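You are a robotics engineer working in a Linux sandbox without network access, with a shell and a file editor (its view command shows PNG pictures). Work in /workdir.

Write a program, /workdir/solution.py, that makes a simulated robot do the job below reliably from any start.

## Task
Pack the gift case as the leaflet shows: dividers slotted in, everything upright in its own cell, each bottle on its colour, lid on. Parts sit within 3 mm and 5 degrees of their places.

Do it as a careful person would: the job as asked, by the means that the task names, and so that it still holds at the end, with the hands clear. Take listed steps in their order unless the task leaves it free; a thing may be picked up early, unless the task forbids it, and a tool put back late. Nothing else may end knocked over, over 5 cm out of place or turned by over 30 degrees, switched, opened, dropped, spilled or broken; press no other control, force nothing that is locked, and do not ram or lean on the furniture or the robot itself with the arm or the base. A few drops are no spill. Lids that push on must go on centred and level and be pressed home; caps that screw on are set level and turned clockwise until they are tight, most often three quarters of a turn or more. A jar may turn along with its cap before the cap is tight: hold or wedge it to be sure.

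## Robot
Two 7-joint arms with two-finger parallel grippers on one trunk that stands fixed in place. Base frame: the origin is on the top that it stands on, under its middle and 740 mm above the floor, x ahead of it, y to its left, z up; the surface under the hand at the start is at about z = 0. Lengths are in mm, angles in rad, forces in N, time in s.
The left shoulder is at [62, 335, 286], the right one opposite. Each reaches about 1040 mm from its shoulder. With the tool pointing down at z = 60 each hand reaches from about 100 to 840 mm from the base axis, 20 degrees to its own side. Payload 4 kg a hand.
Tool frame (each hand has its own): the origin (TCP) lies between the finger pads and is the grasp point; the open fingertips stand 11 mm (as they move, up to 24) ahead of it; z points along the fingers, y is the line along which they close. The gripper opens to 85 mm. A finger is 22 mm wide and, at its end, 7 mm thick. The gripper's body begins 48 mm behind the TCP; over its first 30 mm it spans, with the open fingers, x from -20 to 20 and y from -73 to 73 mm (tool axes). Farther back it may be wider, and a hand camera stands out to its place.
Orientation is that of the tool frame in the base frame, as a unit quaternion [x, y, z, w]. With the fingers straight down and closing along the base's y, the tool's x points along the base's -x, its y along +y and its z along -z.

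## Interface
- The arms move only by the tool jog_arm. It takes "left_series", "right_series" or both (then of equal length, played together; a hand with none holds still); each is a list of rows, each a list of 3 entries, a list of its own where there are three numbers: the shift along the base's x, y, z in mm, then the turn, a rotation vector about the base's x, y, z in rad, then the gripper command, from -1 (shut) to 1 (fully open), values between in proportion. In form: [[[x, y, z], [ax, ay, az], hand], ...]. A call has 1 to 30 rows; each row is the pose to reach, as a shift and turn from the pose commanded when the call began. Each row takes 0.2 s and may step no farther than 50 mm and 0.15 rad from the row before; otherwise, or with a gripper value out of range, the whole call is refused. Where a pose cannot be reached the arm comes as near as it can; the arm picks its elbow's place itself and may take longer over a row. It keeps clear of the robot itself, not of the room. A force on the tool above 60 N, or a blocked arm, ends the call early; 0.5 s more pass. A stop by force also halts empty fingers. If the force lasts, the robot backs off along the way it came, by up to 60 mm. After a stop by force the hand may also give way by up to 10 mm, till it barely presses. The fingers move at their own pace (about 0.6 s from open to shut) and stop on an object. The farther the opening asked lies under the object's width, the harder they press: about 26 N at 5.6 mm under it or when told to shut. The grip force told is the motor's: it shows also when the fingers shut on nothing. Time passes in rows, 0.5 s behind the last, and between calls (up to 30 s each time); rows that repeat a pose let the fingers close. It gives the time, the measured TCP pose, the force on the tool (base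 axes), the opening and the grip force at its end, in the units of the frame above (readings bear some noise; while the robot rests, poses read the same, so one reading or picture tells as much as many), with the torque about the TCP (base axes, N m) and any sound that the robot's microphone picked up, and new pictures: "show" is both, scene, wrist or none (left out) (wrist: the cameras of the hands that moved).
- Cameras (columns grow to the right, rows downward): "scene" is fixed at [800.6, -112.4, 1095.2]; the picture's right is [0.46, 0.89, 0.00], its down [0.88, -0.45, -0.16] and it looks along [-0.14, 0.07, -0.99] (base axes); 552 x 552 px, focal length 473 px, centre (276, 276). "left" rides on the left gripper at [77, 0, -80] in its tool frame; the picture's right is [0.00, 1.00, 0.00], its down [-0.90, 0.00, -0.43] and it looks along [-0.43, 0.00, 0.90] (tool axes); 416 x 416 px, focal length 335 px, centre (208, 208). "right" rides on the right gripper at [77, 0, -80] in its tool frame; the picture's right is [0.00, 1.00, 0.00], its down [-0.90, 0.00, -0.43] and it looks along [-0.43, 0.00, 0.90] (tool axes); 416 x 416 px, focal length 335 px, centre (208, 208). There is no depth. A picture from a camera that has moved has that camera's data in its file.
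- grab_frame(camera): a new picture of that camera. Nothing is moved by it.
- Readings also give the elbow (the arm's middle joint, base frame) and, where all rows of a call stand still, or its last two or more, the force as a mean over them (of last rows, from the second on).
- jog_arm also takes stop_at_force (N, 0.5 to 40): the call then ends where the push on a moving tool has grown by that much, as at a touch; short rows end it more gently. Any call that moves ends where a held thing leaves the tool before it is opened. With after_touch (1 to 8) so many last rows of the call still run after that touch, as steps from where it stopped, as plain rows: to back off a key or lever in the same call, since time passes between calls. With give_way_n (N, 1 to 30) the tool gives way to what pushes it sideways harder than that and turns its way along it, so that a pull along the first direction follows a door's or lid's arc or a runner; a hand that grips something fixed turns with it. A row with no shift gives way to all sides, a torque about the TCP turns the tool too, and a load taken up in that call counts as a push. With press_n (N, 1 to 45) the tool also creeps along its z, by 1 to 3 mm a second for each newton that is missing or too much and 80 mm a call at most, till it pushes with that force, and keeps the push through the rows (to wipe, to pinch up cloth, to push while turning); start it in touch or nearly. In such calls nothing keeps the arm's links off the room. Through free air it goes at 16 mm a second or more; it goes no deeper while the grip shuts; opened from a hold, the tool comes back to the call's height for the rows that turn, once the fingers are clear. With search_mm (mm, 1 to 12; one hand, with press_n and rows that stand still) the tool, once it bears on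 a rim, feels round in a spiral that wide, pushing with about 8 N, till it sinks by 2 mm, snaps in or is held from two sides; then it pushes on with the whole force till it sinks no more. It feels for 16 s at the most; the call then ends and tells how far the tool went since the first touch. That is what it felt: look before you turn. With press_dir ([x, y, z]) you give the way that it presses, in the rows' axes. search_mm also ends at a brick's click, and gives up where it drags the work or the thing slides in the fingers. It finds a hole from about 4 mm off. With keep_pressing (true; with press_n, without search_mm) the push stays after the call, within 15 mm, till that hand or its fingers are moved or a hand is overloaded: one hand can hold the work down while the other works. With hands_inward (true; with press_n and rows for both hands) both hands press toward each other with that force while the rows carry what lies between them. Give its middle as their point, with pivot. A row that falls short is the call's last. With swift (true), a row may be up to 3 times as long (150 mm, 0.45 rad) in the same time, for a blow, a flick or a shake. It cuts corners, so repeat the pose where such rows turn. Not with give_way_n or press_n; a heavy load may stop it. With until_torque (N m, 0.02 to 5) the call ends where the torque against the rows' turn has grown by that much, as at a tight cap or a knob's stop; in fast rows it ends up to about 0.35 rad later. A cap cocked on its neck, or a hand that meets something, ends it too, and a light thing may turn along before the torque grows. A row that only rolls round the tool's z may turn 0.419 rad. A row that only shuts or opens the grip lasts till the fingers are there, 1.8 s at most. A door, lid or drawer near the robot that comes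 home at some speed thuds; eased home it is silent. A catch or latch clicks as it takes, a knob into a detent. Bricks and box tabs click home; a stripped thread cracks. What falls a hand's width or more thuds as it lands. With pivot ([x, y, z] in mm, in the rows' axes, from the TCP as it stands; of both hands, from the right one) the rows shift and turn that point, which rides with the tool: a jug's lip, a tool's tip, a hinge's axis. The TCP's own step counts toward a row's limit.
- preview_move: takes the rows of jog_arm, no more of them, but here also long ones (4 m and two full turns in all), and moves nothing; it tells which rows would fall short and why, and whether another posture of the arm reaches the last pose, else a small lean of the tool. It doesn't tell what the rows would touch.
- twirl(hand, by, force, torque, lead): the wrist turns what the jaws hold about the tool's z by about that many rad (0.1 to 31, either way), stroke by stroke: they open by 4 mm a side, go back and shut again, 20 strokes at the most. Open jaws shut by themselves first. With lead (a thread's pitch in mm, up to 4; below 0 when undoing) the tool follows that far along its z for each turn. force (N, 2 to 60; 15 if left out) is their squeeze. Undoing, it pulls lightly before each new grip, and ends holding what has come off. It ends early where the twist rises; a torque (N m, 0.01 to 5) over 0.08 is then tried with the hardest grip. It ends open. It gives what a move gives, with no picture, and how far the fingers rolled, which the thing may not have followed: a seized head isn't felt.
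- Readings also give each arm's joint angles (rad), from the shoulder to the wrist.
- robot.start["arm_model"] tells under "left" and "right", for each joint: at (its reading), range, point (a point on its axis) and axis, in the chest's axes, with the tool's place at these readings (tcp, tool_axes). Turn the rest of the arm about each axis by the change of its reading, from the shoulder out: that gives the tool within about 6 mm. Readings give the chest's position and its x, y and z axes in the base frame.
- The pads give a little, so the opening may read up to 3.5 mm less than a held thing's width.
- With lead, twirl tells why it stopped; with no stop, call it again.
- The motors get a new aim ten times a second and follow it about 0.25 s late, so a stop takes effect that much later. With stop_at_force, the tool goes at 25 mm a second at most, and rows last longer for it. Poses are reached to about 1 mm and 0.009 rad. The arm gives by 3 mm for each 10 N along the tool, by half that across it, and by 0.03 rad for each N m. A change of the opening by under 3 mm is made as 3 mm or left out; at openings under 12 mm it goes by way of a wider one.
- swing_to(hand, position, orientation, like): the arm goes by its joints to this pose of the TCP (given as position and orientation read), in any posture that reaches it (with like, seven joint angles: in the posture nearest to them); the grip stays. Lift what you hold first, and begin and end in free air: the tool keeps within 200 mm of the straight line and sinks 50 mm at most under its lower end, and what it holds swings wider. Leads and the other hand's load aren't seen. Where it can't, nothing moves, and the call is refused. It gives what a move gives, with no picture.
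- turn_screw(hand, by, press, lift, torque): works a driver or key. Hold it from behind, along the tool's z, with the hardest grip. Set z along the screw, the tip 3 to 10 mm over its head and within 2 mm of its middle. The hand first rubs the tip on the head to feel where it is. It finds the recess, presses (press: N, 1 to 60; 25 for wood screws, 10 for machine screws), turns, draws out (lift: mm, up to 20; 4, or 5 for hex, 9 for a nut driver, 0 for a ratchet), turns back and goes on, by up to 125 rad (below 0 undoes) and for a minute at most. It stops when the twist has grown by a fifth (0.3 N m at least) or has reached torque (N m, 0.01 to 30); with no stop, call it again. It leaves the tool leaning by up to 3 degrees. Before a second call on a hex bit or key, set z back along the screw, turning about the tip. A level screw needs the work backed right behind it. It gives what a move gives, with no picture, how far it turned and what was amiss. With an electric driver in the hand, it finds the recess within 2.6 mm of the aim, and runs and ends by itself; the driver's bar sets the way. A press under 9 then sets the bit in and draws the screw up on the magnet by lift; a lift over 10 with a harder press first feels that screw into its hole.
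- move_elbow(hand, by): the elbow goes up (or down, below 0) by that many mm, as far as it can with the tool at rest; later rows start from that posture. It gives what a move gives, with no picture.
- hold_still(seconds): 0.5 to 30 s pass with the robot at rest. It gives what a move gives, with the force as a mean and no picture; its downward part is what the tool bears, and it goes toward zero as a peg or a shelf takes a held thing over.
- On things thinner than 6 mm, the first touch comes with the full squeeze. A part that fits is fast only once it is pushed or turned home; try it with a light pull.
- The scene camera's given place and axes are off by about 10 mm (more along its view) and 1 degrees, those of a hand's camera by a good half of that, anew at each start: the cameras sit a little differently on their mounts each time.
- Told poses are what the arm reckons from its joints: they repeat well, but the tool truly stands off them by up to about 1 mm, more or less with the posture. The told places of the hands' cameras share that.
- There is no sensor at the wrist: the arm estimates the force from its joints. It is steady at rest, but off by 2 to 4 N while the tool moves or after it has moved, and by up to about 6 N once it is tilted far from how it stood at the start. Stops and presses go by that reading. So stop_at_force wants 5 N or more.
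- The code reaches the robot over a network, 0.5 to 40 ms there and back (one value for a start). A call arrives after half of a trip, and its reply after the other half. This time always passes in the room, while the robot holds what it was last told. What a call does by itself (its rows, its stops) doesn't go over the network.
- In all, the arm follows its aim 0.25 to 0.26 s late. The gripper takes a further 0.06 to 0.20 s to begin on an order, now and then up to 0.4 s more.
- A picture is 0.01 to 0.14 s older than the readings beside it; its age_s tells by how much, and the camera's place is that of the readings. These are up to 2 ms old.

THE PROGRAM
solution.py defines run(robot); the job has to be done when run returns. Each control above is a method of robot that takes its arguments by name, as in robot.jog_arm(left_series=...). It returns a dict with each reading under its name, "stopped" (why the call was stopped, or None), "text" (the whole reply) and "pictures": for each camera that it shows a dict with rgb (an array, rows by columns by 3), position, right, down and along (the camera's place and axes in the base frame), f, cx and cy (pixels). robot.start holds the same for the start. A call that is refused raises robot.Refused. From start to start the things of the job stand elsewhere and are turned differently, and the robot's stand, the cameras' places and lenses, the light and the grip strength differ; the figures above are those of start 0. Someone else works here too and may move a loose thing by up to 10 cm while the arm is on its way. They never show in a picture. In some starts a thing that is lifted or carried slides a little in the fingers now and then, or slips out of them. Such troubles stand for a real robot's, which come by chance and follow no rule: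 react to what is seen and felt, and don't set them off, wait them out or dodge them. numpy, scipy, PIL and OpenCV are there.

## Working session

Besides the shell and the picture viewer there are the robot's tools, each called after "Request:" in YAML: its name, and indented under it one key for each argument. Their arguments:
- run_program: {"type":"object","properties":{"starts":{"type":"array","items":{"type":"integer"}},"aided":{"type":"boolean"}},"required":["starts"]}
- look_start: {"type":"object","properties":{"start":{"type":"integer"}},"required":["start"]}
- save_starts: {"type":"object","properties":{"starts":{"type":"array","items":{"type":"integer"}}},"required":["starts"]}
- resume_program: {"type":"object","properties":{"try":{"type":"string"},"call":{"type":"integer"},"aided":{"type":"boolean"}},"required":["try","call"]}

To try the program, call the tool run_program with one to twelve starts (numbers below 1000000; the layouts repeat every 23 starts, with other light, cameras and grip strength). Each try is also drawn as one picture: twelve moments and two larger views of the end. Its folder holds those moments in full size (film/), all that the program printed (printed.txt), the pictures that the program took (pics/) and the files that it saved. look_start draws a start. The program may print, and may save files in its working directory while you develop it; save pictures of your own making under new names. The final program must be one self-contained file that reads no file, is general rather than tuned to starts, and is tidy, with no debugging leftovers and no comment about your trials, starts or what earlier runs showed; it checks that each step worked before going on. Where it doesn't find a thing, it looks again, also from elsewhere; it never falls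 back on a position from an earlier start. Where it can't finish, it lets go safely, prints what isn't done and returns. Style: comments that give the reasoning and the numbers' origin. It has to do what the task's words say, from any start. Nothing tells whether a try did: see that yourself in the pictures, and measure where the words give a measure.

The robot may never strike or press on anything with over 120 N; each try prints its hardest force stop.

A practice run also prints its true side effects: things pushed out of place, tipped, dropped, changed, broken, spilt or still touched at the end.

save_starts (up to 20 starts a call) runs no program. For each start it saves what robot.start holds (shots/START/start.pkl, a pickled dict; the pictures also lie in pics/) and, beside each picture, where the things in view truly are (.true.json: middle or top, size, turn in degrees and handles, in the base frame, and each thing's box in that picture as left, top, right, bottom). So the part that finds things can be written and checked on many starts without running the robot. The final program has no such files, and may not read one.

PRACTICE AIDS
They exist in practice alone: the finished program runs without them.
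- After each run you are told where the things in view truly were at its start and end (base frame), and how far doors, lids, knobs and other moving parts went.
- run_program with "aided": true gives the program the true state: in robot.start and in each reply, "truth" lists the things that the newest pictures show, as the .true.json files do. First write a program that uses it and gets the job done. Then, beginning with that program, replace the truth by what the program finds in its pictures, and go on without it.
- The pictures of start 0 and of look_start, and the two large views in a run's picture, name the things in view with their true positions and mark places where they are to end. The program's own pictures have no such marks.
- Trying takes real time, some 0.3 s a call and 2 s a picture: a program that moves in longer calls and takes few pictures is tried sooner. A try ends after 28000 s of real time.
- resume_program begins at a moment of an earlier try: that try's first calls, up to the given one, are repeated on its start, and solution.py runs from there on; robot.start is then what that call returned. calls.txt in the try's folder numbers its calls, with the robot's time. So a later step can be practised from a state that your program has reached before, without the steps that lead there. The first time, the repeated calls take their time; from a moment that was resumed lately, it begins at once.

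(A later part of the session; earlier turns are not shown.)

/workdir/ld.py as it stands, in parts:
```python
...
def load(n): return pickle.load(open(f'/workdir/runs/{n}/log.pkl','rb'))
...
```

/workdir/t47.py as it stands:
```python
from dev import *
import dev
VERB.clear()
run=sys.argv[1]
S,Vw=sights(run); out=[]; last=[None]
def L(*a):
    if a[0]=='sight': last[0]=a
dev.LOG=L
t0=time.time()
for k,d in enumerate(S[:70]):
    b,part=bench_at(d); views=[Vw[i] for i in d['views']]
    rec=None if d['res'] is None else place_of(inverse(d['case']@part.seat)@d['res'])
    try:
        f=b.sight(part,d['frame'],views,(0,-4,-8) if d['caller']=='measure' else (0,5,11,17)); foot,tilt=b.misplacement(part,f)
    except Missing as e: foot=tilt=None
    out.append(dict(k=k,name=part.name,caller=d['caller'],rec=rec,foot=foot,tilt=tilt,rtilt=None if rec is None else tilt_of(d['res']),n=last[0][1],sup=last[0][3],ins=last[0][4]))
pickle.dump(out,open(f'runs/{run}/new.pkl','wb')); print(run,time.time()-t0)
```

```bash
cd /workdir && sed -n 141,470p src/50_job.py; cat mk.py devwrap.py dev.py ed.py
```

```text
        raise Trouble(f"the {part.name} could not be packed")

    def attempt(self, part):
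        if not self.bench.undisturbed(part):
            self.survey(part)
        if part.packed:
            return self.revisit(part)
        if not self.bench.candidates(part):
            raise Missing(part)
        LOG("=== pack", part.name)
        if self.bench.undisturbed(part):
            hand, grip, yaw = self.plan(part)
            self.take(hand, part, grip)
        elif self.retrieve(part):
            hand, yaw = self.right, self.seat_yaws(part)[0]
        else:
            return self.make_room(part)
        self.deliver(hand, part, yaw)
        self.make_sure(hand, part)

    def seat_yaws(self, part):
        """The yaws with which a hand may bring a part. Between an item's neighbours there is most room
        along the diagonals. Otherwise the holding hand's camera keeps away from the watching hand."""
        if isinstance(part, Item):
            return yaw_of(self.bench.case.frame) + np.pi / 4 + np.arange(4) * np.pi / 2
        return [yaw for yaw in yaw_of(self.bench.seat(part)) + np.array([0, np.pi]) if np.cos(yaw - OBSERVER) > 0]

    def plan(self, part):
        """Chooses the hand, its grip (the tool's pose in the part's frame) and its yaw in the case."""
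        case = self.bench.case.frame
        seat = self.bench.seat(part)
        neighbours = np.array([place_of(self.bench.seat(other) if other.packed else other.frame)[:2] for other in self.bench.parts
                               if other is not part and isinstance(other, Item) and other.frame is not None])
        options = []
        if isinstance(part, Item):
            grips = [(hand, yaw, lean) for hand in self.hands for lean in (0, -0.1, 0.1, -0.2, 0.2)
                     for yaw in np.arange(24) * np.pi / 12]
        else:  # dividers and lid stand on the right
            grips = [(self.right, yaw, 0) for yaw in (0, np.pi)]
        for hand, yaw, lean in grips:
            grip = tool_pose(part.grip, yaw, lean)
            at_part = part.frame @ grip
            if not (hand.reaches(at_part, raised(at_part, CARRY - MAT)) and clear_of_leaflet(at_part)):
                continue
            crowding = 0
            if len(neighbours):
                tips = carry(at_part, [(x, side * (part.opening / 2 + 12.5), 0) for x in (-11, 0, 11) for side in SIDES])
                gap = np.linalg.norm(tips[:, None, :2] - neighbours, axis=2).min() - 14
                crowding = max(0, 20 - gap) / 3
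            for seat_yaw in self.seat_yaws(part):
                at_case = tool_pose(place_of(seat) + part.grip + (CARRY - seat[2, 3]) * UP, seat_yaw, lean)
                if hand.reaches(at_case):
                    turn = abs(hand.heading(at_case) - hand.heading(at_part))
                    stretch = max(hand.stretch(at_part), hand.stretch(at_case))
                    awkward = abs(hand.sign * hand.heading(at_part) - np.pi / 2)
                    # The camera sees most of the case from above its middle.
                    aside = np.linalg.norm((place_of(at_case @ hand.mount) - place_of(case))[:2])
                    cost = crowding + 20 * abs(lean) + 0.3 * (turn + awkward) + stretch / 100 + aside / 50
                    options.append((cost, hand, grip, seat_yaw))
        if not options:
            raise Trouble(f"the {part.name} is out of reach")
        return min(options, key=lambda option: option[0])[1:]

    def take(self, hand, part, grip):
        """Looks at the part twice on the way down, grips it and lifts it straight up."""
        self.other(hand).rest()
        hand.rise(LOOK)
        hand.opening = part.opening
        # A long part needs distance to fit in the picture, and a divider shows its length only from aside.
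        first = part.frame @ grip
        first[:3, 3] = first[0, 3] - 45 * isinstance(part, Divider), first[1, 3], LOOK + part.half[0]
        hand.move(first)
        views = []
        for gap in (part.depth + 12, 0):
            views.append(hand.look())
            if not self.bench.refit(part, views, judged=np.s_[-1:], proof=0.5):
                raise Missing(part)
            goal = raised(part.frame @ grip, gap)
            if gap:
                hand.move(raised(goal, max(CLEAR + fingertip(0) - goal[2, 3], 0)))
            else:
                hand.settle(np.eye(4), raised(goal, hand.tool[2, 3] - goal[2, 3]), 1.0)
            if hand.lower(goal):
                raise Missing(part)
        part.frame = part.facing(part.frame, hand.heading(hand.tool))
        hand.grasp(part, part.width)
        hand.rise(hand.tool[2, 3] + CARRY - part.frame[2, 3])

    def put_down(self, hand, part):
        """Sets a part down where it came from, if the hand still holds it, and withdraws. A divider
        that had fallen is held above the holders, and is laid on them."""
        if hand.held is not None and part.fallen:
            hand.lower(raised(hand.tool, MAT - hand.tool[2, 3]))
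        elif hand.held is not None:
            hand.rise(hand.tool[2, 3] + CARRY - (hand.tool @ hand.held)[2, 3])
            self.other(hand).rest()
            hand.held = pinched(hand.held)
            hand.move(raised(part.frame, CARRY - part.frame[2, 3]) @ inverse(hand.held))
            for aside in AIMS:  # a divider may have to be offered to its holder several times
                above = part.frame @ pose((*aside, 25))
                hand.lower(above @ inverse(hand.held))
                hand.settle(hand.held, above, 0.3)
                hand.nudge(-26 * UP, step=1.5, touch=6)
                if (hand.tool @ hand.held)[2, 3] < part.frame[2, 3] + 6:
                    break
        hand.release()
        hand.nudge(-30 * hand.tool[:3, 2], step=10)
        hand.rise(LOOK)

    def seat(self, part, yaw, height=0, aside=(0, 0)):
        """A part's pose above its seat, for a hand that comes at a given yaw."""
        return part.facing(self.bench.seat(part) @ pose((*aside, height)), yaw)

    def watch(self, hand, part):
        """Aims a hand's camera at a part's seat; from farther to the left where the arm is too short."""
        target = np.r_[place_of(self.bench.seat(part))[:2], part.height + 25]
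        goals = [hand.aimed(target, 310, OBSERVER + aside + np.pi, OBSERVER) for aside in np.arange(0, 0.6, 0.1)]
        hand.opening = 85
        hand.move(next(filter(hand.reaches, goals), goals[-1]))

    def views_of(self, hand, part):
        """Dividers and the lid hide their own ends from the hand's camera, so the other hand watches."""
        return [hand.look()] if isinstance(part, Item) else [hand.look(), self.other(hand).look()]

    def measure(self, hand, part):
        """Measures how the part is held; gives its foot's place over the seat, and its tilt."""
        frame = self.bench.sight(part, hand.tool @ pinched(hand.held), self.views_of(hand, part), (0, -4, -8))
        hand.held = inverse(hand.tool) @ frame
        foot, tilt = self.bench.misplacement(part, frame)
        LOG("   foot", foot, "tilt", round(tilt * 1e3), "held", place_of(hand.held))
        return foot, tilt

    def deliver(self, hand, part, yaw):
        """Carries the held part to the case and leaves it in its seat."""
        other, height = self.other(hand), CARRY - MAT - part.seat[2, 3]
        for _ in range(3):
            hand.move(self.seat(part, yaw, height) @ inverse(hand.held))
            if not isinstance(part, Item):
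                self.watch(other, part)
            try:
                self.measure(hand, part)
                hand.settle(hand.held, self.seat(part, yaw, height), 1.5)
                return self.insert(hand, part, yaw)
            except Missing as trouble:
                if trouble.thing is not self.bench.case:
                    raise
                print(f"Looking round: {trouble}.")
                hand.rest()
                self.find_case(other)
        raise Missing(self.bench.case)

    def insert(self, hand, part, yaw):
        """Lines the part up just above the case, lowers it in and lets go once it is down."""
        hover = part.entry + HOVER
        for aside in AIMS:
            hand.lower(self.seat(part, yaw, hover, aside) @ inverse(hand.held))
            for _ in range(3):
                hand.settle(hand.held, self.seat(part, yaw, hover, aside), part.aim)
                foot, tilt = self.measure(hand, part)
                if np.hypot(*(foot[:2] - aside)) < 1.5 * part.aim and tilt < 0.015 and foot[2] > part.entry + 1:
                    break
            # A part that catches at one end pivots in the fingers before any force shows, so the
            # first few mm are checked by eye.
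            if not hand.nudge((part.entered - foot[2]) * UP, step=1.0, touch=6):
                before = tilt
                foot, tilt = self.measure(hand, part)
                if foot[2] < part.entered + 3 and tilt < before + 0.02 and np.hypot(*foot[:2]) < TOLERANCE:
                    hand.nudge((part.release - foot[2]) * UP, step=2.0, touch=part.push)
                    foot, tilt = self.bench.misplacement(part, hand.tool @ hand.held)
                    LOG("   down", foot)
                    if foot[2] < max(part.release, 0) + 6:  # it may have slid down a little meanwhile
                        return hand.release()
            LOG("   BLOCKED")
            hand.nudge((hover + 4 - self.bench.misplacement(part, hand.tool @ hand.held)[0][2]) * UP)
            self.measure(hand, part)
        raise Trouble(f"the {part.name} does not go in")

    def make_sure(self, hand, part):
        """Looks whether a part sits in its seat. A divider or the lid is pressed home if it stands high."""
        above = raised(hand.tool, max(LOOK - hand.tool[2, 3], 50))
        hand.move(above, 25)
        if isinstance(part, Item):
            self.bench.check_seat(part, [hand.look()])
            if not part.packed:
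                self.bench.check_seat(part, self.circle(hand))
            return
        seat, felt = self.seat(part, hand.heading(above)), np.inf
        for _ in range(4):
            part.frame = self.bench.sight(part, seat, self.views_of(hand, part), (0, 5, 11, 17))
            foot, tilt = self.bench.misplacement(part, part.frame)
            LOG("   seated", foot, "tilt", round(tilt * 1e3))
            part.packed = np.hypot(*foot[:2]) < TOLERANCE and min(foot[2], felt) + tilt * part.half[0] < 2.5
            if part.packed:
                return
            hand.set_opening(0)
            top = carry(seat, (part.height + fingertip(0)) * UP)
            hand.lower(pose(top + (foot[2] + 5) * UP))
            hand.lower(pose(top - 8 * UP), 1.0, part.push + 5)
            felt = hand.tool[2, 3] - top[2]  # touch tells the height more surely than pictures do
            hand.move(above, 25)
        raise Trouble(f"the {part.name} does not go home")

    def revisit(self, part):
        """A divider or the lid that is found in its seat may still stand high."""
        if not isinstance(part, Item):
            part.packed = False
            self.right.move(tool_pose((*place_of(self.bench.seat(part))[:2], LOOK), self.seat_yaws(part)[0]))
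            self.watch(self.left, part)
            self.make_sure(self.right, part)

    # -- Dividers, after one has slipped and fallen over -----------------------------------

    def grips_on(self, part):
        """Yields (cost, part, grip, width) for every way in which the right hand can get at a divider:
        by its faces from the top or the foot, or by its long edges from either face."""
        hand, obstacles = self.right, self.bench.solids(part) + self.bench.holders
        obstacles = [solid for solid in obstacles if solid.distance(place_of(part.frame)[None]) < 250]
        half = part.height / 2
        # Each way: a roll about the divider's length, the width, and the tips' height above its middle.
        ways = [(roll, part.width, half - depth) for roll in (0, np.pi) for depth in (part.depth, 12, 8)]
        ways += [(side * np.pi / 2 + skew, part.height, part.width / 2 - half * abs(skew) - depth)
                 for side in SIDES for skew in (0, -0.13, 0.13, -0.26, 0.26) for depth in (2.5, 4.5, 9)]
        for roll, width, tips in ways:
            points = gripper(width, width + SPARE)
            # The end across from the camera stays free for the other hand.
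            for yaw, along in product((0, np.pi), np.arange(46 - part.half[0], part.half[0] - 9, 4.5)):
                grip = (pose(half * UP, (roll, 0, 0)) @ upright(0, 0, 0, yaw)
                        @ tool_pose((-along, 0, tips + fingertip(width)), 0))
                tool = part.frame @ grip
                tilt, above = np.pi - tilt_of(tool), backed(tool, STANDOFF)
                if tilt > 1.0 or carry(tool, points)[:, 2].min() < MAT - 2.5 or not hand.reaches(
                        tool, above, raised(above, CARRY)):
                    continue
                path = np.vstack([carry(frame, points) for frame in (tool, above, raised(above, 25))])
                room = min(solid.distance(path) for solid in obstacles)
                if room > 1.5:
                    skew = abs(wrap(roll, np.pi / 2))
                    cost = tips / 4 - min(room, 6) + 3 * tilt + 6 * skew + abs(along) / 15 - 12 * (roll == 0)
                    yield cost, part, grip, width

    def retrieve(self, part):
        """Takes the candidate that is easiest to get at, which frees the others, and leaves it in the
        right hand as if it came from its holder; false if there is no way at any."""
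        hand = self.right
        options = [option for other in self.bench.candidates(part) for option in self.grips_on(other)]
        if not options:
            return False
        _, other, grip, width = min(options, key=lambda option: option[0])
        part.frame, part.home, other.frame, other.home = other.frame, other.home, part.frame, part.home
        other.fallen, part.fallen = part.fallen, True
        LOG("grip", _, len(options), width, place_of(grip), np.degrees(np.pi - tilt_of(part.frame @ grip)), place_of(part.frame))
        goal, hand.opening = part.frame @ grip, width + SPARE
        above = backed(goal, STANDOFF)
        hand.move(raised(above, max(LOOK - above[2, 3], 0)))
        hand.lower(above)
        hand.settle(np.eye(4), above, 0.7)
        hand.lower(goal, step=2.0)
        hand.grasp(part, width)
        if hand.held[0, 0] > 0:  # its x axis is to point away from the camera, as after any grip
            hand.held = hand.held @ upright(0, 0, 0, np.pi)
        hand.rise(hand.tool[2, 3] + CARRY - MAT)
        if grip[2, 2] > -0.9 or abs(grip[0, 3]) > 5:  # not held by the middle of its top
            self.turn_up(part)
        part.fallen, part.frame = False, part.facing(part.home, -np.pi / 2)
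        return True

    def turn_up(self, part):
        """The left hand takes the divider by its free end and turns its top to the right hand, which
        takes it anew. They meet above the holders, each leaning 45 degrees to its own side."""
        left, right = self.hands
        middle, length = pose(part.height / 2 * UP), part.half[0]
        meeting = tool_pose(self.bench.rack + (-40, 40, 140 + 0.75 * length), np.pi / 2, -np.pi / 4)
        # The pose in which the divider is taken anew, with its x axis toward the left hand.
        turned = meeting @ POINTING_DOWN @ inverse(middle)
        meeting[:3, 3] -= meeting[:3, :3] @ place_of(right.held @ middle)
        right.move(meeting, 25)
        part.frame = right.tool @ right.held
        ends = [pose((length - 20 + fingertip(part.width), 0, part.height / 2), (0, np.pi / 2, 0)) @ tool_pose((0, 0, 0), yaw)
                for yaw in (0, np.pi)]
        grip = min(ends, key=lambda end: sum(abs(left.heading(frame @ end) - np.pi * 0.8) for frame in (part.frame, turned)))
        self.pass_on(part, right, left, grip)
        left.move(turned @ inverse(left.held), 15)
        part.frame = left.tool @ left.held
        self.pass_on(part, left, right, tool_pose(part.grip, 0))
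        left.rest()

    @staticmethod
    def pass_on(part, giver, taker, grip):
        """One hand takes a divider by its faces from the other, which draws back."""
        goal = part.frame @ grip
        taker.opening = 24
        taker.move(backed(goal, 35), 25)
        if taker.lower(goal):
            raise Missing(part)
        taker.grasp(part, part.width)
        giver.release()
        giver.move(backed(giver.tool, 60), 15)

    def make_room(self, part):
        """The lid may be in the way. It is set down crosswise on the bare table to the right of the mat."""
        lid, part.frame = self.bench.lid, None
        aside = upright(self.bench.rack[0] - 70, self.bench.rack[1] - 212, 0, np.pi)
        if lid.frame is None or lid.ground < MAT:
            raise Trouble(f"there is no way at the {part.name}")
        try:
            self.take(self.right, lid, self.plan(lid)[1])
            lid.frame, lid.ground = aside, 0
        finally:
            self.put_down(self.right, lid)


def run(robot):
    job = Job(robot)
    try:
        job.run()
    except Trouble as trouble:
        print(f"Stopped: {trouble}.")
    for hand in job.hands:
        try:
            hand.rest()
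        except Trouble as trouble:
            print(f"Not withdrawn: {trouble}.")
    left = [part.name for part in job.bench.loose()]
    print("Not done: " + ", ".join(left) + "." if left else "The case is packed and closed.")
import glob,sys
src=''.join(open(f).read() for f in sorted(glob.glob('/workdir/src/*.py')))
for f in sys.argv[1:]: src+='\n'+open(f).read()
open('/workdir/solution.py','w').write(src.rstrip()+'\n')

# ---------------- development wrapper ----------------
import pickle as _pk, time as _tm, traceback as _tb
np.set_printoptions(precision=2,suppress=True,linewidth=220)
_LOGF=open('log.txt','w'); _REC=[]
def LOG(*a): print(*a,file=_LOGF,flush=True)
class _Rec:
    def __init__(s,r): s._r=r; s.start=r.start; s.Refused=r.Refused; s.n=0; _REC.append(('start',{},dict(r.start)))
    def __getattr__(s,name):
        f=getattr(s._r,name)
        def g(**kw):
            s.n+=1
            try: o=f(**kw)
            except Exception as e: LOG('#%d'%s.n,name,'REFUSED',e); _REC.append((name,kw,None)); raise
            _REC.append((name,kw,{k:v for k,v in o.items() if k!='text'}))
            side=kw.get('hand') or ('left' if 'left_series' in kw else 'right')
            extra=[k+':'+str(o[k])[:60] for k in o if 'reach' in k or 'sound' in k or 'short' in k or 'heard' in k]
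            if side+'_position' in o: LOG('  #%d'%s.n,name[:3],side[0],o['t'],len(kw.get(side+'_series',[])),o[side+'_position'],'F',o[side+'_force'],'w',o[side+'_width'],{k:v for k,v in kw.items() if k in('stop_at_force','show','press_n')} or '',(o['stopped'] or '')[:90],*extra)
            return o
        return g
_run=run
def run(robot):
    try: _run(_Rec(robot))
    except Exception: LOG(_tb.format_exc()); raise
    finally: _pk.dump(_REC,open('rec.pkl','wb'))
import glob,pickle,time,sys
exec(''.join(open(f).read() for f in sorted(glob.glob('/workdir/src/*.py'))))
from ld import load
def LOG(*a):
    if VERB: print(*a)
VERB=[1]
from sh import mont
np.set_printoptions(precision=2,suppress=True,linewidth=200)
class H:
    def __init__(s,side): s.side=side; s.mount=NOMINAL_MOUNT.copy(); s.offset=np.zeros(3)
def draw(view,shapes,scale=2,camera=None,solids=()):
    im=cv2.resize(view.rgb.astype(np.uint8),None,fx=scale,fy=scale,interpolation=cv2.INTER_CUBIC)
    sol=[*solids]+[s for sh in shapes for s in sh.solids]
    for sh,col in zip(shapes,[(0,255,255),(255,0,255),(0,255,0),(255,0,0),(0,0,255)]*9):
        P=sh.edges[:,:3]; P=P[view.sees(P,sol,camera)]
        for u in view.project(P,camera): cv2.circle(im,tuple(np.round(((u+.5)*scale-.5)*16).astype(int)),12,col,-1,cv2.LINE_AA,4)
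    return im
from ld import rec,pics
NAMES={'measure':'bar measure','recipe tube':'recipe tube','green bottle':'mint','yellow bottle':'lemon','orange bottle':'ginger','red bottle':'cherry','blue bottle':'lavender','purple bottle':'elder','brown bottle':'cinnamon','cream bottle':'vanilla','lid':'lid','long divider':'long'}
def truth(start):
    import json
    T=[]
    for c in ('scene','left','right'): T+=json.load(open(f'/workdir/shots/{start%23}/pics/000_{c}.true.json'))['things']
    return T
def draw(view,shapes,scale=2,camera=None,solids=()):
    camera=view.camera if camera is None else camera
    im=cv2.resize(view.rgb.astype(np.uint8),None,fx=scale,fy=scale,interpolation=cv2.INTER_CUBIC)
    sol=[*solids]+[s for sh in shapes for s in sh.solids]
    for sh,col in zip(shapes,[(0,255,255),(255,0,255),(0,255,0),(255,0,0),(0,0,255)]*9):
        P=sh.edges[sh.shows(camera[:3,3]),:3]; P=P[view.sees(P,sol,camera)]
        for u in view.project(P,camera): cv2.circle(im,tuple(np.round(((u+.5)*scale-.5)*16).astype(int)),12,col,-1,cv2.LINE_AA,4)
    return im
class Lazy:
    def __init__(s,d,hs): s.d=d; s.hands=hs
    def __getitem__(s,i): return View(*s.d[i])
    def keys(s): return s.d.keys()
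def replay(run):
    """hands with calibrated mounts, and views by call number"""
    import re
    R=rec(run); hs={s:H(s) for s in('left','right')}
    for l in open(f'/workdir/runs/{run}/log.txt'):
        if l.startswith('calibrate'):
            g=[np.array(a.split(),float) for a in re.findall(r'\[([^\]]*)\]',l)]; hs[l.split()[1]].mount=NOMINAL_MOUNT@pose(g[1],g[2]/1e3); C=g[0]
    return R,Lazy({i:(hs[s],o) for i,s,o in pics(R)},hs),C
def crop(im,view,point,size,scale=2):
    u=((view.project(np.array([point],float))[0]+.5)*scale).astype(int); im=np.pad(im,((size,size),(size,size),(0,0)))
    return im[u[1]+size//2:u[1]+size//2+size,u[0]+size//2:u[0]+size//2+size]

_RP={}
def sights(run):
    if run not in _RP: _RP.clear(); _RP[run]=replay(run)
    return pickle.load(open(f'/workdir/runs/{run}/sights.pkl','rb')),_RP[run][1]
def bench_at(d):
    b=Bench(); b.case.frame=d['state']['case'].copy()
    for p,(f,k) in zip(b.parts,d['state']['parts']): p.frame,p.packed=f,k
    return b,b.parts[d['part']]
def sub(f,a,b):
    s=open(f).read(); assert a in s,(f,a); open(f,'w').write(s.replace(a,b,1))
def between(f,a,b,new):
    s=open(f).read(); i=s.index(a); j=s.index(b,i) if b else len(s); open(f,'w').write(s[:i]+new+s[j:])
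P,V,B,Hd,J=['/workdir/src/'+n+'.py' for n in('25_parts','30_vision','35_bench','40_hand','50_job')]
```

```bash
cd /workdir && ls -la runs/*/new.pkl; cat > t48.py <<'EOF'
import pickle,glob,numpy as np
np.set_printoptions(precision=2,suppress=True)
for f in sorted(glob.glob('runs/*/new.pkl')):
    o=pickle.load(open(f,'rb'))
    print(f,len(o), 'n:',{n:sum(d['n']==n for d in o) for n in (1,11,101,111)})
    for d in o:
        if d['foot'] is None or d['rec'] is None:
            print('   NONE',d['k'],d['name'],d['caller'],d['rec'],d['foot'],d['sup'],d['ins']); continue
        df=d['foot']-d['rec']
        if np.linalg.norm(df[:2])>0.5 or abs(df[2])>1.0:
            print('   ',d['k'],d['name'],d['caller'],'rec',d['rec'],'new',d['foot'],'n',d['n'],d['sup'],d['ins'])
EOF
python t48.py
```

```text
-rw-r--r-- 1 agent agent 16804 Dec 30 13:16 runs/028_start104/new.pkl
-rw-r--r-- 1 agent agent 16487 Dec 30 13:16 runs/028_start105/new.pkl
-rw-r--r-- 1 agent agent 16505 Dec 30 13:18 runs/028_start106/new.pkl
-rw-r--r-- 1 agent agent 19373 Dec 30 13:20 runs/028_start107/new.pkl
-rw-r--r-- 1 agent agent 16203 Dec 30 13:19 runs/028_start108/new.pkl
-rw-r--r-- 1 agent agent  2054 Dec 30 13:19 runs/028_start109/new.pkl
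-rw-r--r-- 1 agent agent 16203 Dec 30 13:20 runs/029_start110/new.pkl
-rw-r--r-- 1 agent agent 17123 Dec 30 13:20 runs/029_start114/new.pkl
-rw-r--r-- 1 agent agent 16789 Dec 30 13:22 runs/029_start115/new.pkl
-rw-r--r-- 1 agent agent 17391 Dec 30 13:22 runs/029_start121/new.pkl
-rw-r--r-- 1 agent agent 16487 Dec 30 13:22 runs/029_start124/new.pkl
-rw-r--r-- 1 agent agent 16203 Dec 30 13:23 runs/029_start125/new.pkl
-rw-r--r-- 1 agent agent 16487 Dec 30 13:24 runs/029_start126/new.pkl
runs/028_start104/new.pkl 56 n: {1: 46, 11: 5, 101: 5, 111: 0}
    48 cream bottle measure rec [  0.97   0.5  111.31] new [  0.97  -1.82 111.09] n 11 [0.95 0.94] [310 116]
    49 cream bottle measure rec [ 0.25  0.87 62.54] new [ 0.22 -2.36 62.37] n 11 [0.89 0.91] [260 116]
    50 cream bottle measure rec [ 0.76 -0.39 62.82] new [ 0.75 -3.54 62.74] n 11 [0.86 0.86] [276 116]
    51 cream bottle measure rec [ 0.49 -0.09 37.8 ] new [ 0.43 -3.15 37.69] n 11 [0.84 0.94] [235 105]
runs/028_start105/new.pkl 55 n: {1: 37, 11: 11, 101: 7, 111: 0}
    25 recipe tube measure rec [-1.    0.13 37.8 ] new [-0.61  0.7  37.4 ] n 101 [0.85 0.79] [615 113]
    29 yellow bottle measure rec [  0.27  -0.55 113.58] new [ -0.45  -1.12 112.54] n 101 [0.88 0.82] [588 113]
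runs/028_start106/new.pkl 55 n: {1: 43, 11: 0, 101: 12, 111: 0}
    38 red bottle measure rec [ 0.55 -1.11 38.67] new [ 0.24 -0.61 38.45] n 1 [0.9  0.95] [368  86]
runs/028_start107/new.pkl 65 n: {1: 15, 11: 21, 101: 22, 111: 7}
    25 measure measure rec [ 1.8  -1.5  38.25] new [-0.03  0.45 38.12] n 101 [0.87 0.74] [631 100]
    37 yellow bottle measure rec [-1.72 -1.23 37.78] new [-0.39 -0.21 37.69] n 11 [0.77 0.86] [493  83]
    39 orange bottle measure rec [-0.02 -0.07 62.28] new [-0.51  0.19 61.96] n 11 [0.82 0.94] [481 134]
runs/028_start108/new.pkl 54 n: {1: 46, 11: 0, 101: 8, 111: 0}
    20 measure measure rec [  0.46  -0.69 111.62] new [  0.65  -0.97 110.54] n 101 [0.97 0.83] [741 113]
    25 recipe tube measure rec [-0.26 -0.06 38.46] new [ 0.26  0.68 38.14] n 1 [0.91 0.89] [598 114]
    41 purple bottle measure rec [ -0.57   1.2  110.4 ] new [ -0.07   0.71 111.23] n 101 [0.94 0.91] [468 134]
    43 purple bottle measure rec [-0.11  0.2  38.57] new [ 0.67 -0.31 38.24] n 1 [0.96 0.93] [369 107]
runs/028_start109/new.pkl 6 n: {1: 4, 11: 0, 101: 2, 111: 0}
runs/029_start110/new.pkl 54 n: {1: 40, 11: 0, 101: 14, 111: 0}
runs/029_start114/new.pkl 57 n: {1: 53, 11: 0, 101: 4, 111: 0}
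    47 brown bottle measure rec [  0.19  -0.37 111.59] new [ -0.25  -1.02 111.48] n 1 [0.96 0.96] [408 134]
runs/029_start115/new.pkl 56 n: {1: 46, 11: 0, 101: 10, 111: 0}
runs/029_start121/new.pkl 58 n: {1: 43, 11: 3, 101: 10, 111: 2}
    33 yellow bottle measure rec [ 0.37  0.74 64.19] new [-0.53 -0.31 62.65] n 101 [0.91 0.8 ] [521 133]
    35 yellow bottle measure rec [ 0.24  0.49 38.39] new [-0.67 -0.8  36.98] n 101 [0.91 0.88] [524 104]
    52 cream bottle measure rec [-0.14 -0.43 62.63] new [ 0.6   0.18 64.45] n 111 [0.84 0.92] [ 56 110]
    53 cream bottle measure rec [ 0.44 -0.81 37.93] new [-0.07 -0.69 37.98] n 111 [0.7  0.84] [ 46 109]
runs/029_start124/new.pkl 55 n: {1: 51, 11: 0, 101: 4, 111: 0}
runs/029_start125/new.pkl 54 n: {1: 43, 11: 4, 101: 6, 111: 1}
    38 blue bottle measure rec [ -0.22  -0.01 111.45] new [  0.11  -0.58 111.19] n 1 [0.95 0.92] [365 134]
runs/029_start126/new.pkl 55 n: {1: 41, 11: 1, 101: 13, 111: 0}
```

```bash
cd /workdir && (time timeout 500 python t47.py 029_start132) 2>&1 | tail -5; python t48.py | sed -n '/start132/,$p'; python mk.py devwrap.py; python -c "import ast;ast.parse(open('solution.py').read())"
```

```text
029_start132 123.0444540977478

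real	2m4.054s
user	2m3.478s
sys	0m0.401s
runs/029_start132/new.pkl 70 n: {1: 29, 11: 24, 101: 7, 111: 10}
    23 measure measure rec [  0.69   0.92 111.5 ] new [ -2.55   0.93 111.51] n 111 [0.97 0.78] [744 113]
    24 measure measure rec [ 0.15 -0.04 62.56] new [-3.09 -0.01 62.63] n 111 [0.98 0.74] [680 113]
   NONE 25 measure measure None [-3.12 -0.3  37.97] [0.92 0.72] [644  99]
   NONE 26 measure measure None [ -2.36   0.99 110.88] [0.97 0.78] [748 113]
    27 measure measure rec [  0.83   1.07 110.82] new [ -2.42   1.09 110.83] n 111 [0.97 0.77] [748 113]
    28 measure measure rec [-0.06 -0.51 61.82] new [-3.26 -0.48 61.92] n 111 [0.98 0.78] [676 113]
   NONE 29 measure measure None [-2.96 -0.56 38.16] [0.97 0.74] [633 101]
    30 measure measure rec [  1.26   0.78 111.13] new [ -1.96   0.77 111.06] n 111 [0.96 0.79] [740 113]
    31 measure measure rec [-0.79 -0.26 62.71] new [-4.01 -0.22 62.78] n 111 [0.98 0.77] [678 113]
   NONE 32 measure measure None [-3.36 -0.8  38.27] [0.9  0.77] [637 102]
    46 orange bottle measure rec [ -1.03  -1.92 111.52] new [  2.25  -1.76 110.41] n 11 [0.96 0.9 ] [513 115]
    47 orange bottle measure rec [-0.05 -0.02 61.82] new [ 3.15  0.09 60.94] n 11 [0.95 0.87] [478 115]
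    48 orange bottle measure rec [ 0.02 -0.28 37.71] new [ 3.35 -0.22 36.98] n 11 [0.86 0.94] [461  94]
    49 red bottle measure rec [  0.46  -0.79 110.64] new [  3.69  -0.73 109.6 ] n 11 [0.87 0.97] [401 115]
   NONE 50 red bottle measure None [ 2.98  0.11 61.72] [0.86 0.91] [379 115]
   NONE 51 red bottle measure None [  1.69  -0.73 110.66] [0.87 0.97] [405 115]
   NONE 52 red bottle measure None [  2.37  -1.17 110.48] [0.87 0.97] [408 115]
   NONE 53 red bottle measure None [  2.75  -1.84 110.85] [0.88 0.98] [405 115]
   NONE 54 red bottle measure None [  1.96  -1.98 110.39] [0.87 0.97] [399 116]
   NONE 55 red bottle measure None [  2.56  -1.76 111.01] [0.87 0.97] [403 115]
   NONE 56 red bottle measure None [  2.8   -0.76 111.03] [0.89 0.97] [402 116]
   NONE 57 red bottle measure None [  2.6   -1.26 110.46] [0.86 0.96] [402 134]
   NONE 58 red bottle measure None [  3.03  -0.89 110.61] [0.88 0.96] [404 116]
   NONE 59 red bottle measure None [  2.33  -1.04 110.62] [0.88 0.97] [406 115]
   NONE 60 red bottle measure None [  2.96  -1.15 111.07] [0.88 0.97] [405 115]
   NONE 61 red bottle measure None [  2.04  -1.54 110.71] [0.87 0.99] [403 115]
   NONE 62 red bottle measure None [  2.3   -1.06 110.17] [0.88 0.98] [406 115]
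   NONE 63 red bottle measure None [  2.57  -1.39 110.84] [0.87 0.98] [405 115]
   NONE 64 red bottle measure None [  2.87  -1.62 111.11] [0.88 0.97] [405 115]
   NONE 65 red bottle measure None [  2.82  -1.32 110.38] [0.88 1.  ] [404 115]
   NONE 66 red bottle measure None [  3.4   -0.63 110.46] [0.88 0.99] [406 115]
   NONE 67 red bottle measure None [  2.84  -1.3  110.1 ] [0.87 1.  ] [404 115]
   NONE 68 red bottle measure None [  2.89   0.06 110.28] [0.85 0.99] [404 116]
   NONE 69 red bottle measure None [  2.65  -1.39 111.29] [0.88 1.  ] [402 116]
```

Request:
run_program:
  starts: [132,133,137,144,148,149]

```text
start 132: the program ran to its end; ended at 1026 s after 483 calls; force stops 0; side effects: none; picture: runs/030_start132/film.png
truly, at the start (base frame, mm): long divider middle [560.0, -370.0, 36.0], turned 90.0 degrees; short divider middle [660.0, -435.0, 36.0], turned 90.0 degrees; short divider middle [660.0, -305.0, 36.0], turned 90.0 degrees; short divider middle [610.0, -435.0, 36.0], turned 90.0 degrees; short divider middle [610.0, -305.0, 36.0], turned 90.0 degrees; cherry gift bottle middle [498.0, 174.0, 55.0], turned 16.0 degrees; ginger gift bottle middle [639.0, -108.0, 55.0], turned -33.0 degrees; lemon gift bottle middle [389.0, 226.0, 55.0], turned 174.0 degrees; mint gift bottle middle [466.0, 339.0, 55.0], turned -45.0 degrees; vanilla gift bottle middle [669.0, 286.0, 55.0], turned 39.0 degrees; cinnamon gift bottle middle [678.0, -12.0, 55.0], turned 25.0 degrees; elderberry gift bottle middle [670.0, 179.0, 55.0], turned 100.0 degrees; lavender gift bottle middle [413.0, 59.0, 55.0], turned -83.0 degrees; recipe tube middle [578.0, 331.0, 53.0], turned 146.0 degrees; bar measure middle [605.0, 242.0, 51.0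], turned 100.0 degrees; gift case lid middle [450.0, -370.0, 56.0], turned 90.0 degrees
truly, at the end (base frame, mm): gift case lid middle [526.0, -80.0, 84.0], turned 90.0 degrees; stapler arm middle [340.0, 559.0, 201.0], turned to -0.0 degrees (shut 0.0, open 9.0); tape dispenser middle [550.0, 550.0, 196.0], turned -90.0 degrees; stapler middle [340.0, 560.0, 176.0], turned -100.0 degrees; cheesecloth middle [270.0, -509.0, 28.0], its own corners [[286.0, -490.0, 9.0], [327.0, -401.0, 5.0], [294.0, -573.0, 30.0], [230.0, -657.0, 1.0]], 21% lying open; marker pen middle [100.0, 560.0, 169.0], turned -170.0 degrees; packing slip middle [480.0, 820.0, 160.0], turned -90.0 degrees
truly, parts that move: stapler arm turns from 0 (shut) to 9 (open) degrees: -0 at the start, -0 to -0 on the way, -0 at the end
The case is packed and closed.

start 133: the program ran to its end; ended at 1182 s after 597 calls; force stops 0; side effects: none; picture: runs/030_start133/film.png
truly, at the start (base frame, mm): long divider middle [510.0, -170.0, 36.0], turned 90.0 degrees; short divider middle [610.0, -235.0, 36.0], turned 90.0 degrees; short divider middle [610.0, -105.0, 36.0], turned 90.0 degrees; short divider middle [560.0, -235.0, 36.0], turned 90.0 degrees; short divider middle [560.0, -105.0, 36.0], turned 90.0 degrees; cherry gift bottle middle [562.0, 379.0, 55.0], turned -136.0 degrees; ginger gift bottle middle [602.0, 232.0, 55.0], turned 157.0 degrees; lemon gift bottle middle [388.0, 520.0, 55.0], turned 106.0 degrees; mint gift bottle middle [628.0, 525.0, 55.0], turned 56.0 degrees; vanilla gift bottle middle [461.0, 473.0, 55.0], turned -3.0 degrees; cinnamon gift bottle middle [348.0, 107.0, 55.0], turned -135.0 degrees; elderberry gift bottle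 middle [565.0, 451.0, 55.0], turned 79.0 degrees; lavender gift bottle middle [335.0, 250.0, 55.0], turned -95.0 degrees; recipe tube middle [495.0, 540.0, 53.0], turned -87.0 degrees; bar measure middle [647.0, 401.0, 51.0], turned -75.0 degrees; gift case lid middle [400.0, -170.0, 56.0], turned 90.0 degrees
truly, at the end (base frame, mm): gift case lid middle [476.0, 121.0, 84.0], turned -90.0 degrees; tape dispenser middle [500.0, 750.0, 196.0], turned -90.0 degrees; stapler arm middle [290.0, 758.0, 201.0], turned to -0.0 degrees (shut 0.0, open 9.0); stapler middle [290.0, 760.0, 176.0], turned -100.0 degrees; cheesecloth middle [220.0, -309.0, 28.0], its own corners [[236.0, -290.0, 9.0], [277.0, -201.0, 5.0], [244.0, -373.0, 30.0], [180.0, -457.0, 1.0]], 21% lying open; gift case middle [475.0, 120.0, 33.0], turned 90.0 degrees
truly, parts that move: stapler arm turns from 0 (shut) to 9 (open) degrees: -0 at the start, -0 to -0 on the way, -0 at the end
Starting over with the yellow bottle: it slipped out of the fingers.
Starting over with the lid: it slipped out of the fingers.
The case is packed and closed.

start 137: the program ran to its end; ended at 1115 s after 488 calls; force stops 0; side effects: none; picture: runs/030_start137/film.png
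truly, at the start (base frame, mm): long divider middle [510.0, -320.0, 36.0], turned 90.0 degrees; short divider middle [610.0, -385.0, 36.0], turned 90.0 degrees; short divider middle [610.0, -255.0, 36.0], turned 90.0 degrees; short divider middle [560.0, -385.0, 36.0], turned 90.0 degrees; short divider middle [560.0, -255.0, 36.0], turned 90.0 degrees; cherry gift bottle middle [495.0, 220.0, 55.0], turned 100.0 degrees; ginger gift bottle middle [360.0, 143.0, 55.0], turned 136.0 degrees; lemon gift bottle middle [330.0, 276.0, 55.0], turned -156.0 degrees; mint gift bottle middle [620.0, 382.0, 55.0], turned -89.0 degrees; vanilla gift bottle middle [544.0, 289.0, 55.0], turned 73.0 degrees; cinnamon gift bottle middle [593.0, 42.0, 55.0], turned 178.0 degrees; elderberry gift bottle middle [585.0, 220.0, 55.0], turned 56.0 degrees; lavender gift bottle middle [368.0, 81.0, 55.0], turned 177.0 degrees; recipe tube middle [441.0, 376.0, 53.0], turned -59.0 degrees; bar measure middle [645.0, 309.0, 51.0], turned 90.0 degrees; gift case lid middle [400.0, -320.0, 56.0], turned 90.0 degrees
truly, at the end (base frame, mm): gift case lid middle [476.0, -29.0, 84.0], turned 90.0 degrees; tape dispenser middle [500.0, 600.0, 196.0], turned -90.0 degrees; cheesecloth middle [220.0, -459.0, 28.0], its own corners [[236.0, -440.0, 9.0], [277.0, -351.0, 5.0], [244.0, -523.0, 30.0], [180.0, -607.0, 1.0]], 21% lying open
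The case is packed and closed.

start 144: the program ran to its end; ended at 1742 s after 857 calls; force stops 0; side effects: gift cherry on the floor; picture: runs/030_start144/film.png
truly, at the start (base frame, mm): long divider middle [560.0, -370.0, 36.0], turned 90.0 degrees; short divider middle [660.0, -435.0, 36.0], turned 90.0 degrees; short divider middle [660.0, -305.0, 36.0], turned 90.0 degrees; short divider middle [610.0, -435.0, 36.0], turned 90.0 degrees; short divider middle [610.0, -305.0, 36.0], turned 90.0 degrees; cherry gift bottle middle [696.0, 235.0, 55.0], turned -12.0 degrees; ginger gift bottle middle [626.0, -47.0, 55.0], turned 9.0 degrees; lemon gift bottle middle [453.0, 260.0, 55.0], turned 20.0 degrees; mint gift bottle middle [646.0, 333.0, 55.0], turned 6.0 degrees; vanilla gift bottle middle [570.0, 215.0, 55.0], turned 161.0 degrees; cinnamon gift bottle middle [430.0, -30.0, 55.0], turned -101.0 degrees; elderberry gift bottle middle [635.0, 170.0, 55.0], turned 56.0 degrees; lavender gift bottle middle [391.0, 64.0, 55.0], turned -5.0 degrees; recipe tube middle [510.0, 334.0, 53.0], turned -107.0 degrees; bar measure middle [635.0, 240.0, 51.0], turned 90.0 degrees; gift case lid middle [450.0, -370.0, 56.0], turned 90.0 degrees
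truly, at the end (base frame, mm): long divider middle [525.0, -80.0, 42.0], turned -90.0 degrees; short divider middle [525.0, -58.0, 42.0], turned -180.0 degrees; short divider middle [525.0, -12.0, 42.0], turned 180.0 degrees; short divider middle [525.0, -148.0, 42.0], turned 180.0 degrees; short divider middle [525.0, -103.0, 42.0], turned 180.0 degrees; cherry gift bottle middle [1111.0, 103.0, -720.0], turned -119.0 degrees; ginger gift bottle middle [502.0, -126.0, 61.0], turned 9.0 degrees; lemon gift bottle middle [503.0, -35.0, 61.0], turned 64.0 degrees; mint gift bottle middle [502.0, 10.0, 61.0], turned 32.0 degrees; vanilla gift bottle middle [570.0, 215.0, 55.0], turned 161.0 degrees; cinnamon gift bottle middle [430.0, -30.0, 55.0], turned -101.0 degrees; elderberry gift bottle middle [635.0, 170.0, 55.0], turned 56.0 degrees; lavender gift bottle middle [391.0, 64.0, 55.0], turned -5.0 degrees; recipe tube middle [502.0, -81.0, 59.0], turned -61.0 degrees; bar measure middle [547.0, -81.0, 57.0], turned 105.0 degrees; gift case lid middle [450.0, -370.0, 56.0], turned 90.0 degrees
Starting over with the short divider 4: it slipped out of the fingers.
Starting over with the short divider 4: the short divider 4 is not where it was last seen.
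Starting over with the short divider 4: the short divider 4 is not where it was last seen.
Starting over with the red bottle: it slipped out of the fingers.
Starting over with the red bottle: the red bottle is not where it was last seen.
Starting over with the red bottle: the red bottle is not where it was last seen.
Starting over with the red bottle: the red bottle is not where it was last seen.
Starting over with the red bottle: the red bottle is not where it was last seen.
Starting over with the red bottle: the red bottle is not where it was last seen.
Starting over with the red bottle: the red bottle is not where it was last seen.
Stopped: the red bottle could not be packed.
Not done: red bottle, blue bottle, purple bottle, brown bottle, cream bottle, lid.

start 148: the program ran to its end; ended at 1921 s after 971 calls; force stops 0; side effects: none; picture: runs/030_start148/film.png
truly, at the start (base frame, mm): long divider middle [560.0, -370.0, 36.0], turned 90.0 degrees; short divider middle [660.0, -435.0, 36.0], turned 90.0 degrees; short divider middle [660.0, -305.0, 36.0], turned 90.0 degrees; short divider middle [610.0, -435.0, 36.0], turned 90.0 degrees; short divider middle [610.0, -305.0, 36.0], turned 90.0 degrees; cherry gift bottle middle [545.0, 170.0, 55.0], turned 100.0 degrees; ginger gift bottle middle [624.0, -88.0, 55.0], turned 109.0 degrees; lemon gift bottle middle [395.0, 192.0, 55.0], turned -116.0 degrees; mint gift bottle middle [606.0, 344.0, 55.0], turned -144.0 degrees; vanilla gift bottle middle [618.0, 234.0, 55.0], turned 107.0 degrees; cinnamon gift bottle middle [569.0, 79.0, 55.0], turned 20.0 degrees; elderberry gift bottle middle [661.0, 166.0, 55.0], turned 174.0 degrees; lavender gift bottle middle [657.0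, 86.0, 55.0], turned 12.0 degrees; recipe tube middle [480.0, 311.0, 53.0], turned 47.0 degrees; bar measure middle [682.0, 242.0, 51.0], turned 39.0 degrees; gift case lid middle [450.0, -370.0, 56.0], turned 90.0 degrees
truly, at the end (base frame, mm): long divider middle [525.0, -80.0, 42.0], turned 90.0 degrees; short divider middle [525.0, -148.0, 42.0], turned 0.0 degrees; short divider middle [525.0, -58.0, 42.0], turned 0.0 degrees; short divider middle [525.0, -103.0, 42.0], turned 0.0 degrees; short divider middle [525.0, -13.0, 42.0], turned 0.0 degrees; cherry gift bottle middle [502.0, -171.0, 61.0], turned -122.0 degrees; ginger gift bottle middle [502.0, -125.0, 61.0], turned 109.0 degrees; lemon gift bottle middle [503.0, -35.0, 61.0], turned -89.0 degrees; mint gift bottle middle [503.0, 10.0, 61.0], turned -99.0 degrees; vanilla gift bottle middle [618.0, 234.0, 55.0], turned 107.0 degrees; cinnamon gift bottle middle [498.0, 74.0, 28.0], turned 95.0 degrees; elderberry gift bottle middle [548.0, -35.0, 61.0], turned 174.0 degrees; lavender gift bottle middle [549.0, 11.0, 61.0], turned -1.0 degrees; recipe tube middle [502.0, -81.0, 59.0], turned 92.0 degrees; bar measure middle [548.0, -80.0, 57.0], turned 23.0 degrees; gift case lid middle [450.0, -370.0, 56.0], turned 90.0 degrees
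Starting over with the short divider 1: it slipped out of the fingers.
Starting over with the blue bottle: it slipped out of the fingers.
Starting over with the brown bottle: it slipped out of the fingers.
Starting over with the brown bottle: the brown bottle is not where it was last seen.
Starting over with the brown bottle: the brown bottle is not where it was last seen.
Starting over with the brown bottle: the brown bottle is not where it was last seen.
Starting over with the brown bottle: the brown bottle is not where it was last seen.
Starting over with the brown bottle: the brown bottle is not where it was last seen.
Starting over with the brown bottle: the brown bottle is not where it was last seen.
Stopped: the brown bottle could not be packed.
Not done: brown bottle, cream bottle, lid.

start 149: the program ran to its end; ended at 1356 s after 622 calls; force stops 0; side effects: none; picture: runs/030_start149/film.png
truly, at the start (base frame, mm): long divider middle [510.0, -220.0, 36.0], turned 90.0 degrees; short divider middle [610.0, -285.0, 36.0], turned 90.0 degrees; short divider middle [610.0, -155.0, 36.0], turned 90.0 degrees; short divider middle [560.0, -285.0, 36.0], turned 90.0 degrees; short divider middle [560.0, -155.0, 36.0], turned 90.0 degrees; cherry gift bottle middle [495.0, 320.0, 55.0], turned 100.0 degrees; ginger gift bottle middle [638.0, 167.0, 55.0], turned 120.0 degrees; lemon gift bottle middle [378.0, 369.0, 55.0], turned -158.0 degrees; mint gift bottle middle [541.0, 480.0, 55.0], turned -56.0 degrees; vanilla gift bottle middle [628.0, 390.0, 55.0], turned 37.0 degrees; cinnamon gift bottle middle [349.0, 276.0, 55.0], turned 107.0 degrees; elderberry gift bottle middle [608.0, 18.0, 55.0], turned 145.0 degrees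; lavender gift bottle middle [373.0, 135.0, 55.0], turned 22.0 degrees; recipe tube middle [427.0, 470.0, 53.0], turned 154.0 degrees; bar measure middle [554.0, 392.0, 51.0], turned -176.0 degrees; gift case lid middle [400.0, -220.0, 56.0], turned 90.0 degrees
truly, at the end (base frame, mm): gift case lid middle [475.0, 71.0, 84.0], turned -90.0 degrees; tape dispenser middle [500.0, 700.0, 196.0], turned -90.0 degrees; cheesecloth middle [220.0, -359.0, 28.0], its own corners [[236.0, -340.0, 9.0], [277.0, -251.0, 5.0], [244.0, -423.0, 30.0], [180.0, -507.0, 1.0]], 21% lying open
Starting over with the long divider: it slipped out of the fingers.
The case is packed and closed.
```

```bash
cd /workdir; cat lg.py; for r in 144 148 133; do echo ==== $r; grep -n "=== pack\|left the tool\|slip" runs/030_start$r/log.txt; done
```

```text
import sys,re
skip=False
for l in open(f'runs/{sys.argv[1]}/log.txt'):
    if l.startswith(('DROP','fallen',' [','grip','===','   seated','   BLOCKED','   down','refit lid','   cand','calibrate')) or 'stopped' in l or 'REFUSED' in l or (len(sys.argv)>2 and l.startswith(('   foot','sight'))): print(l.rstrip()[:200])
==== 144
98:=== pack long divider
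150:=== pack short divider 1
204:=== pack short divider 2
256:=== pack short divider 3
336:=== pack short divider 4
349:  #219 jog r 541.0 8 [658.9, -305.3, 166.7] F [-0.3, -1.3, -2.8] w 0.0  stopped in row 6 (right hand): the held thing left the tool; the commanded pose is now the
496:=== pack short divider 4
790:=== pack short divider 4
872:=== pack measure
913:=== pack recipe tube
954:=== pack green bottle
991:=== pack yellow bottle
1030:=== pack orange bottle
1067:=== pack red bottle
1080:  #575 jog l 1361.8 8 [696.1, 234.0, 183.0] F [1.1, -0.2, 2.0] w 0.0  stopped in row 5 (left hand): the held thing left the tool; the commanded pose is now the  heard:thud
==== 148
98:=== pack long divider
140:=== pack short divider 1
157:  #107 jog r 247.8 18 [597.7, -279.9, 189.1] F [1.5, 0.4, 1.2] w 0.0  stopped in row 5 (right hand): the held thing left the tool; the commanded pose is now the heard:thud
325:=== pack short divider 1
614:=== pack short divider 2
819:=== pack short divider 3
1020:=== pack short divider 4
1082:=== pack measure
1126:=== pack recipe tube
1161:=== pack green bottle
1196:=== pack yellow bottle
1231:=== pack orange bottle
1268:=== pack red bottle
1306:=== pack blue bottle
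1318:  #593 jog l 1387.3 8 [656.5, 85.0, 188.8] F [-1.3, -1.4, 0.3] w 0.0  stopped in row 6 (left hand): the held thing left the tool; the commanded pose is now the 
1376:=== pack blue bottle
1411:=== pack purple bottle
1448:=== pack brown bottle
1461:  #690 jog r 1550.6 8 [568.9, 79.5, 225.4] F [1.3, 2.4, 1.4] w 0.0  stopped in row 8 (right hand): the held thing left the tool; the commanded pose is now the heard:thud
==== 133
98:=== pack long divider
167:=== pack short divider 1
218:=== pack short divider 2
272:=== pack short divider 3
319:=== pack short divider 4
362:=== pack measure
406:=== pack recipe tube
441:=== pack green bottle
479:=== pack yellow bottle
490:  #301 jog l 637.6 8 [387.8, 519.4, 193.9] F [-1.7, -1.9, -0.8] w 0.0  stopped in row 6 (left hand): the held thing left the tool; the commanded pose is now the 
551:=== pack yellow bottle
588:=== pack orange bottle
623:=== pack red bottle
664:=== pack blue bottle
700:=== pack purple bottle
737:=== pack brown bottle
774:=== pack cream bottle
849:=== pack lid
860:  #517 jog r 1040.1 8 [399.6, -169.9, 202.7] F [-1.5, 0.4, -0.8] w 0.0  stopped in row 6 (right hand): the held thing left the tool; the commanded pose is now the
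911:=== pack lid
```

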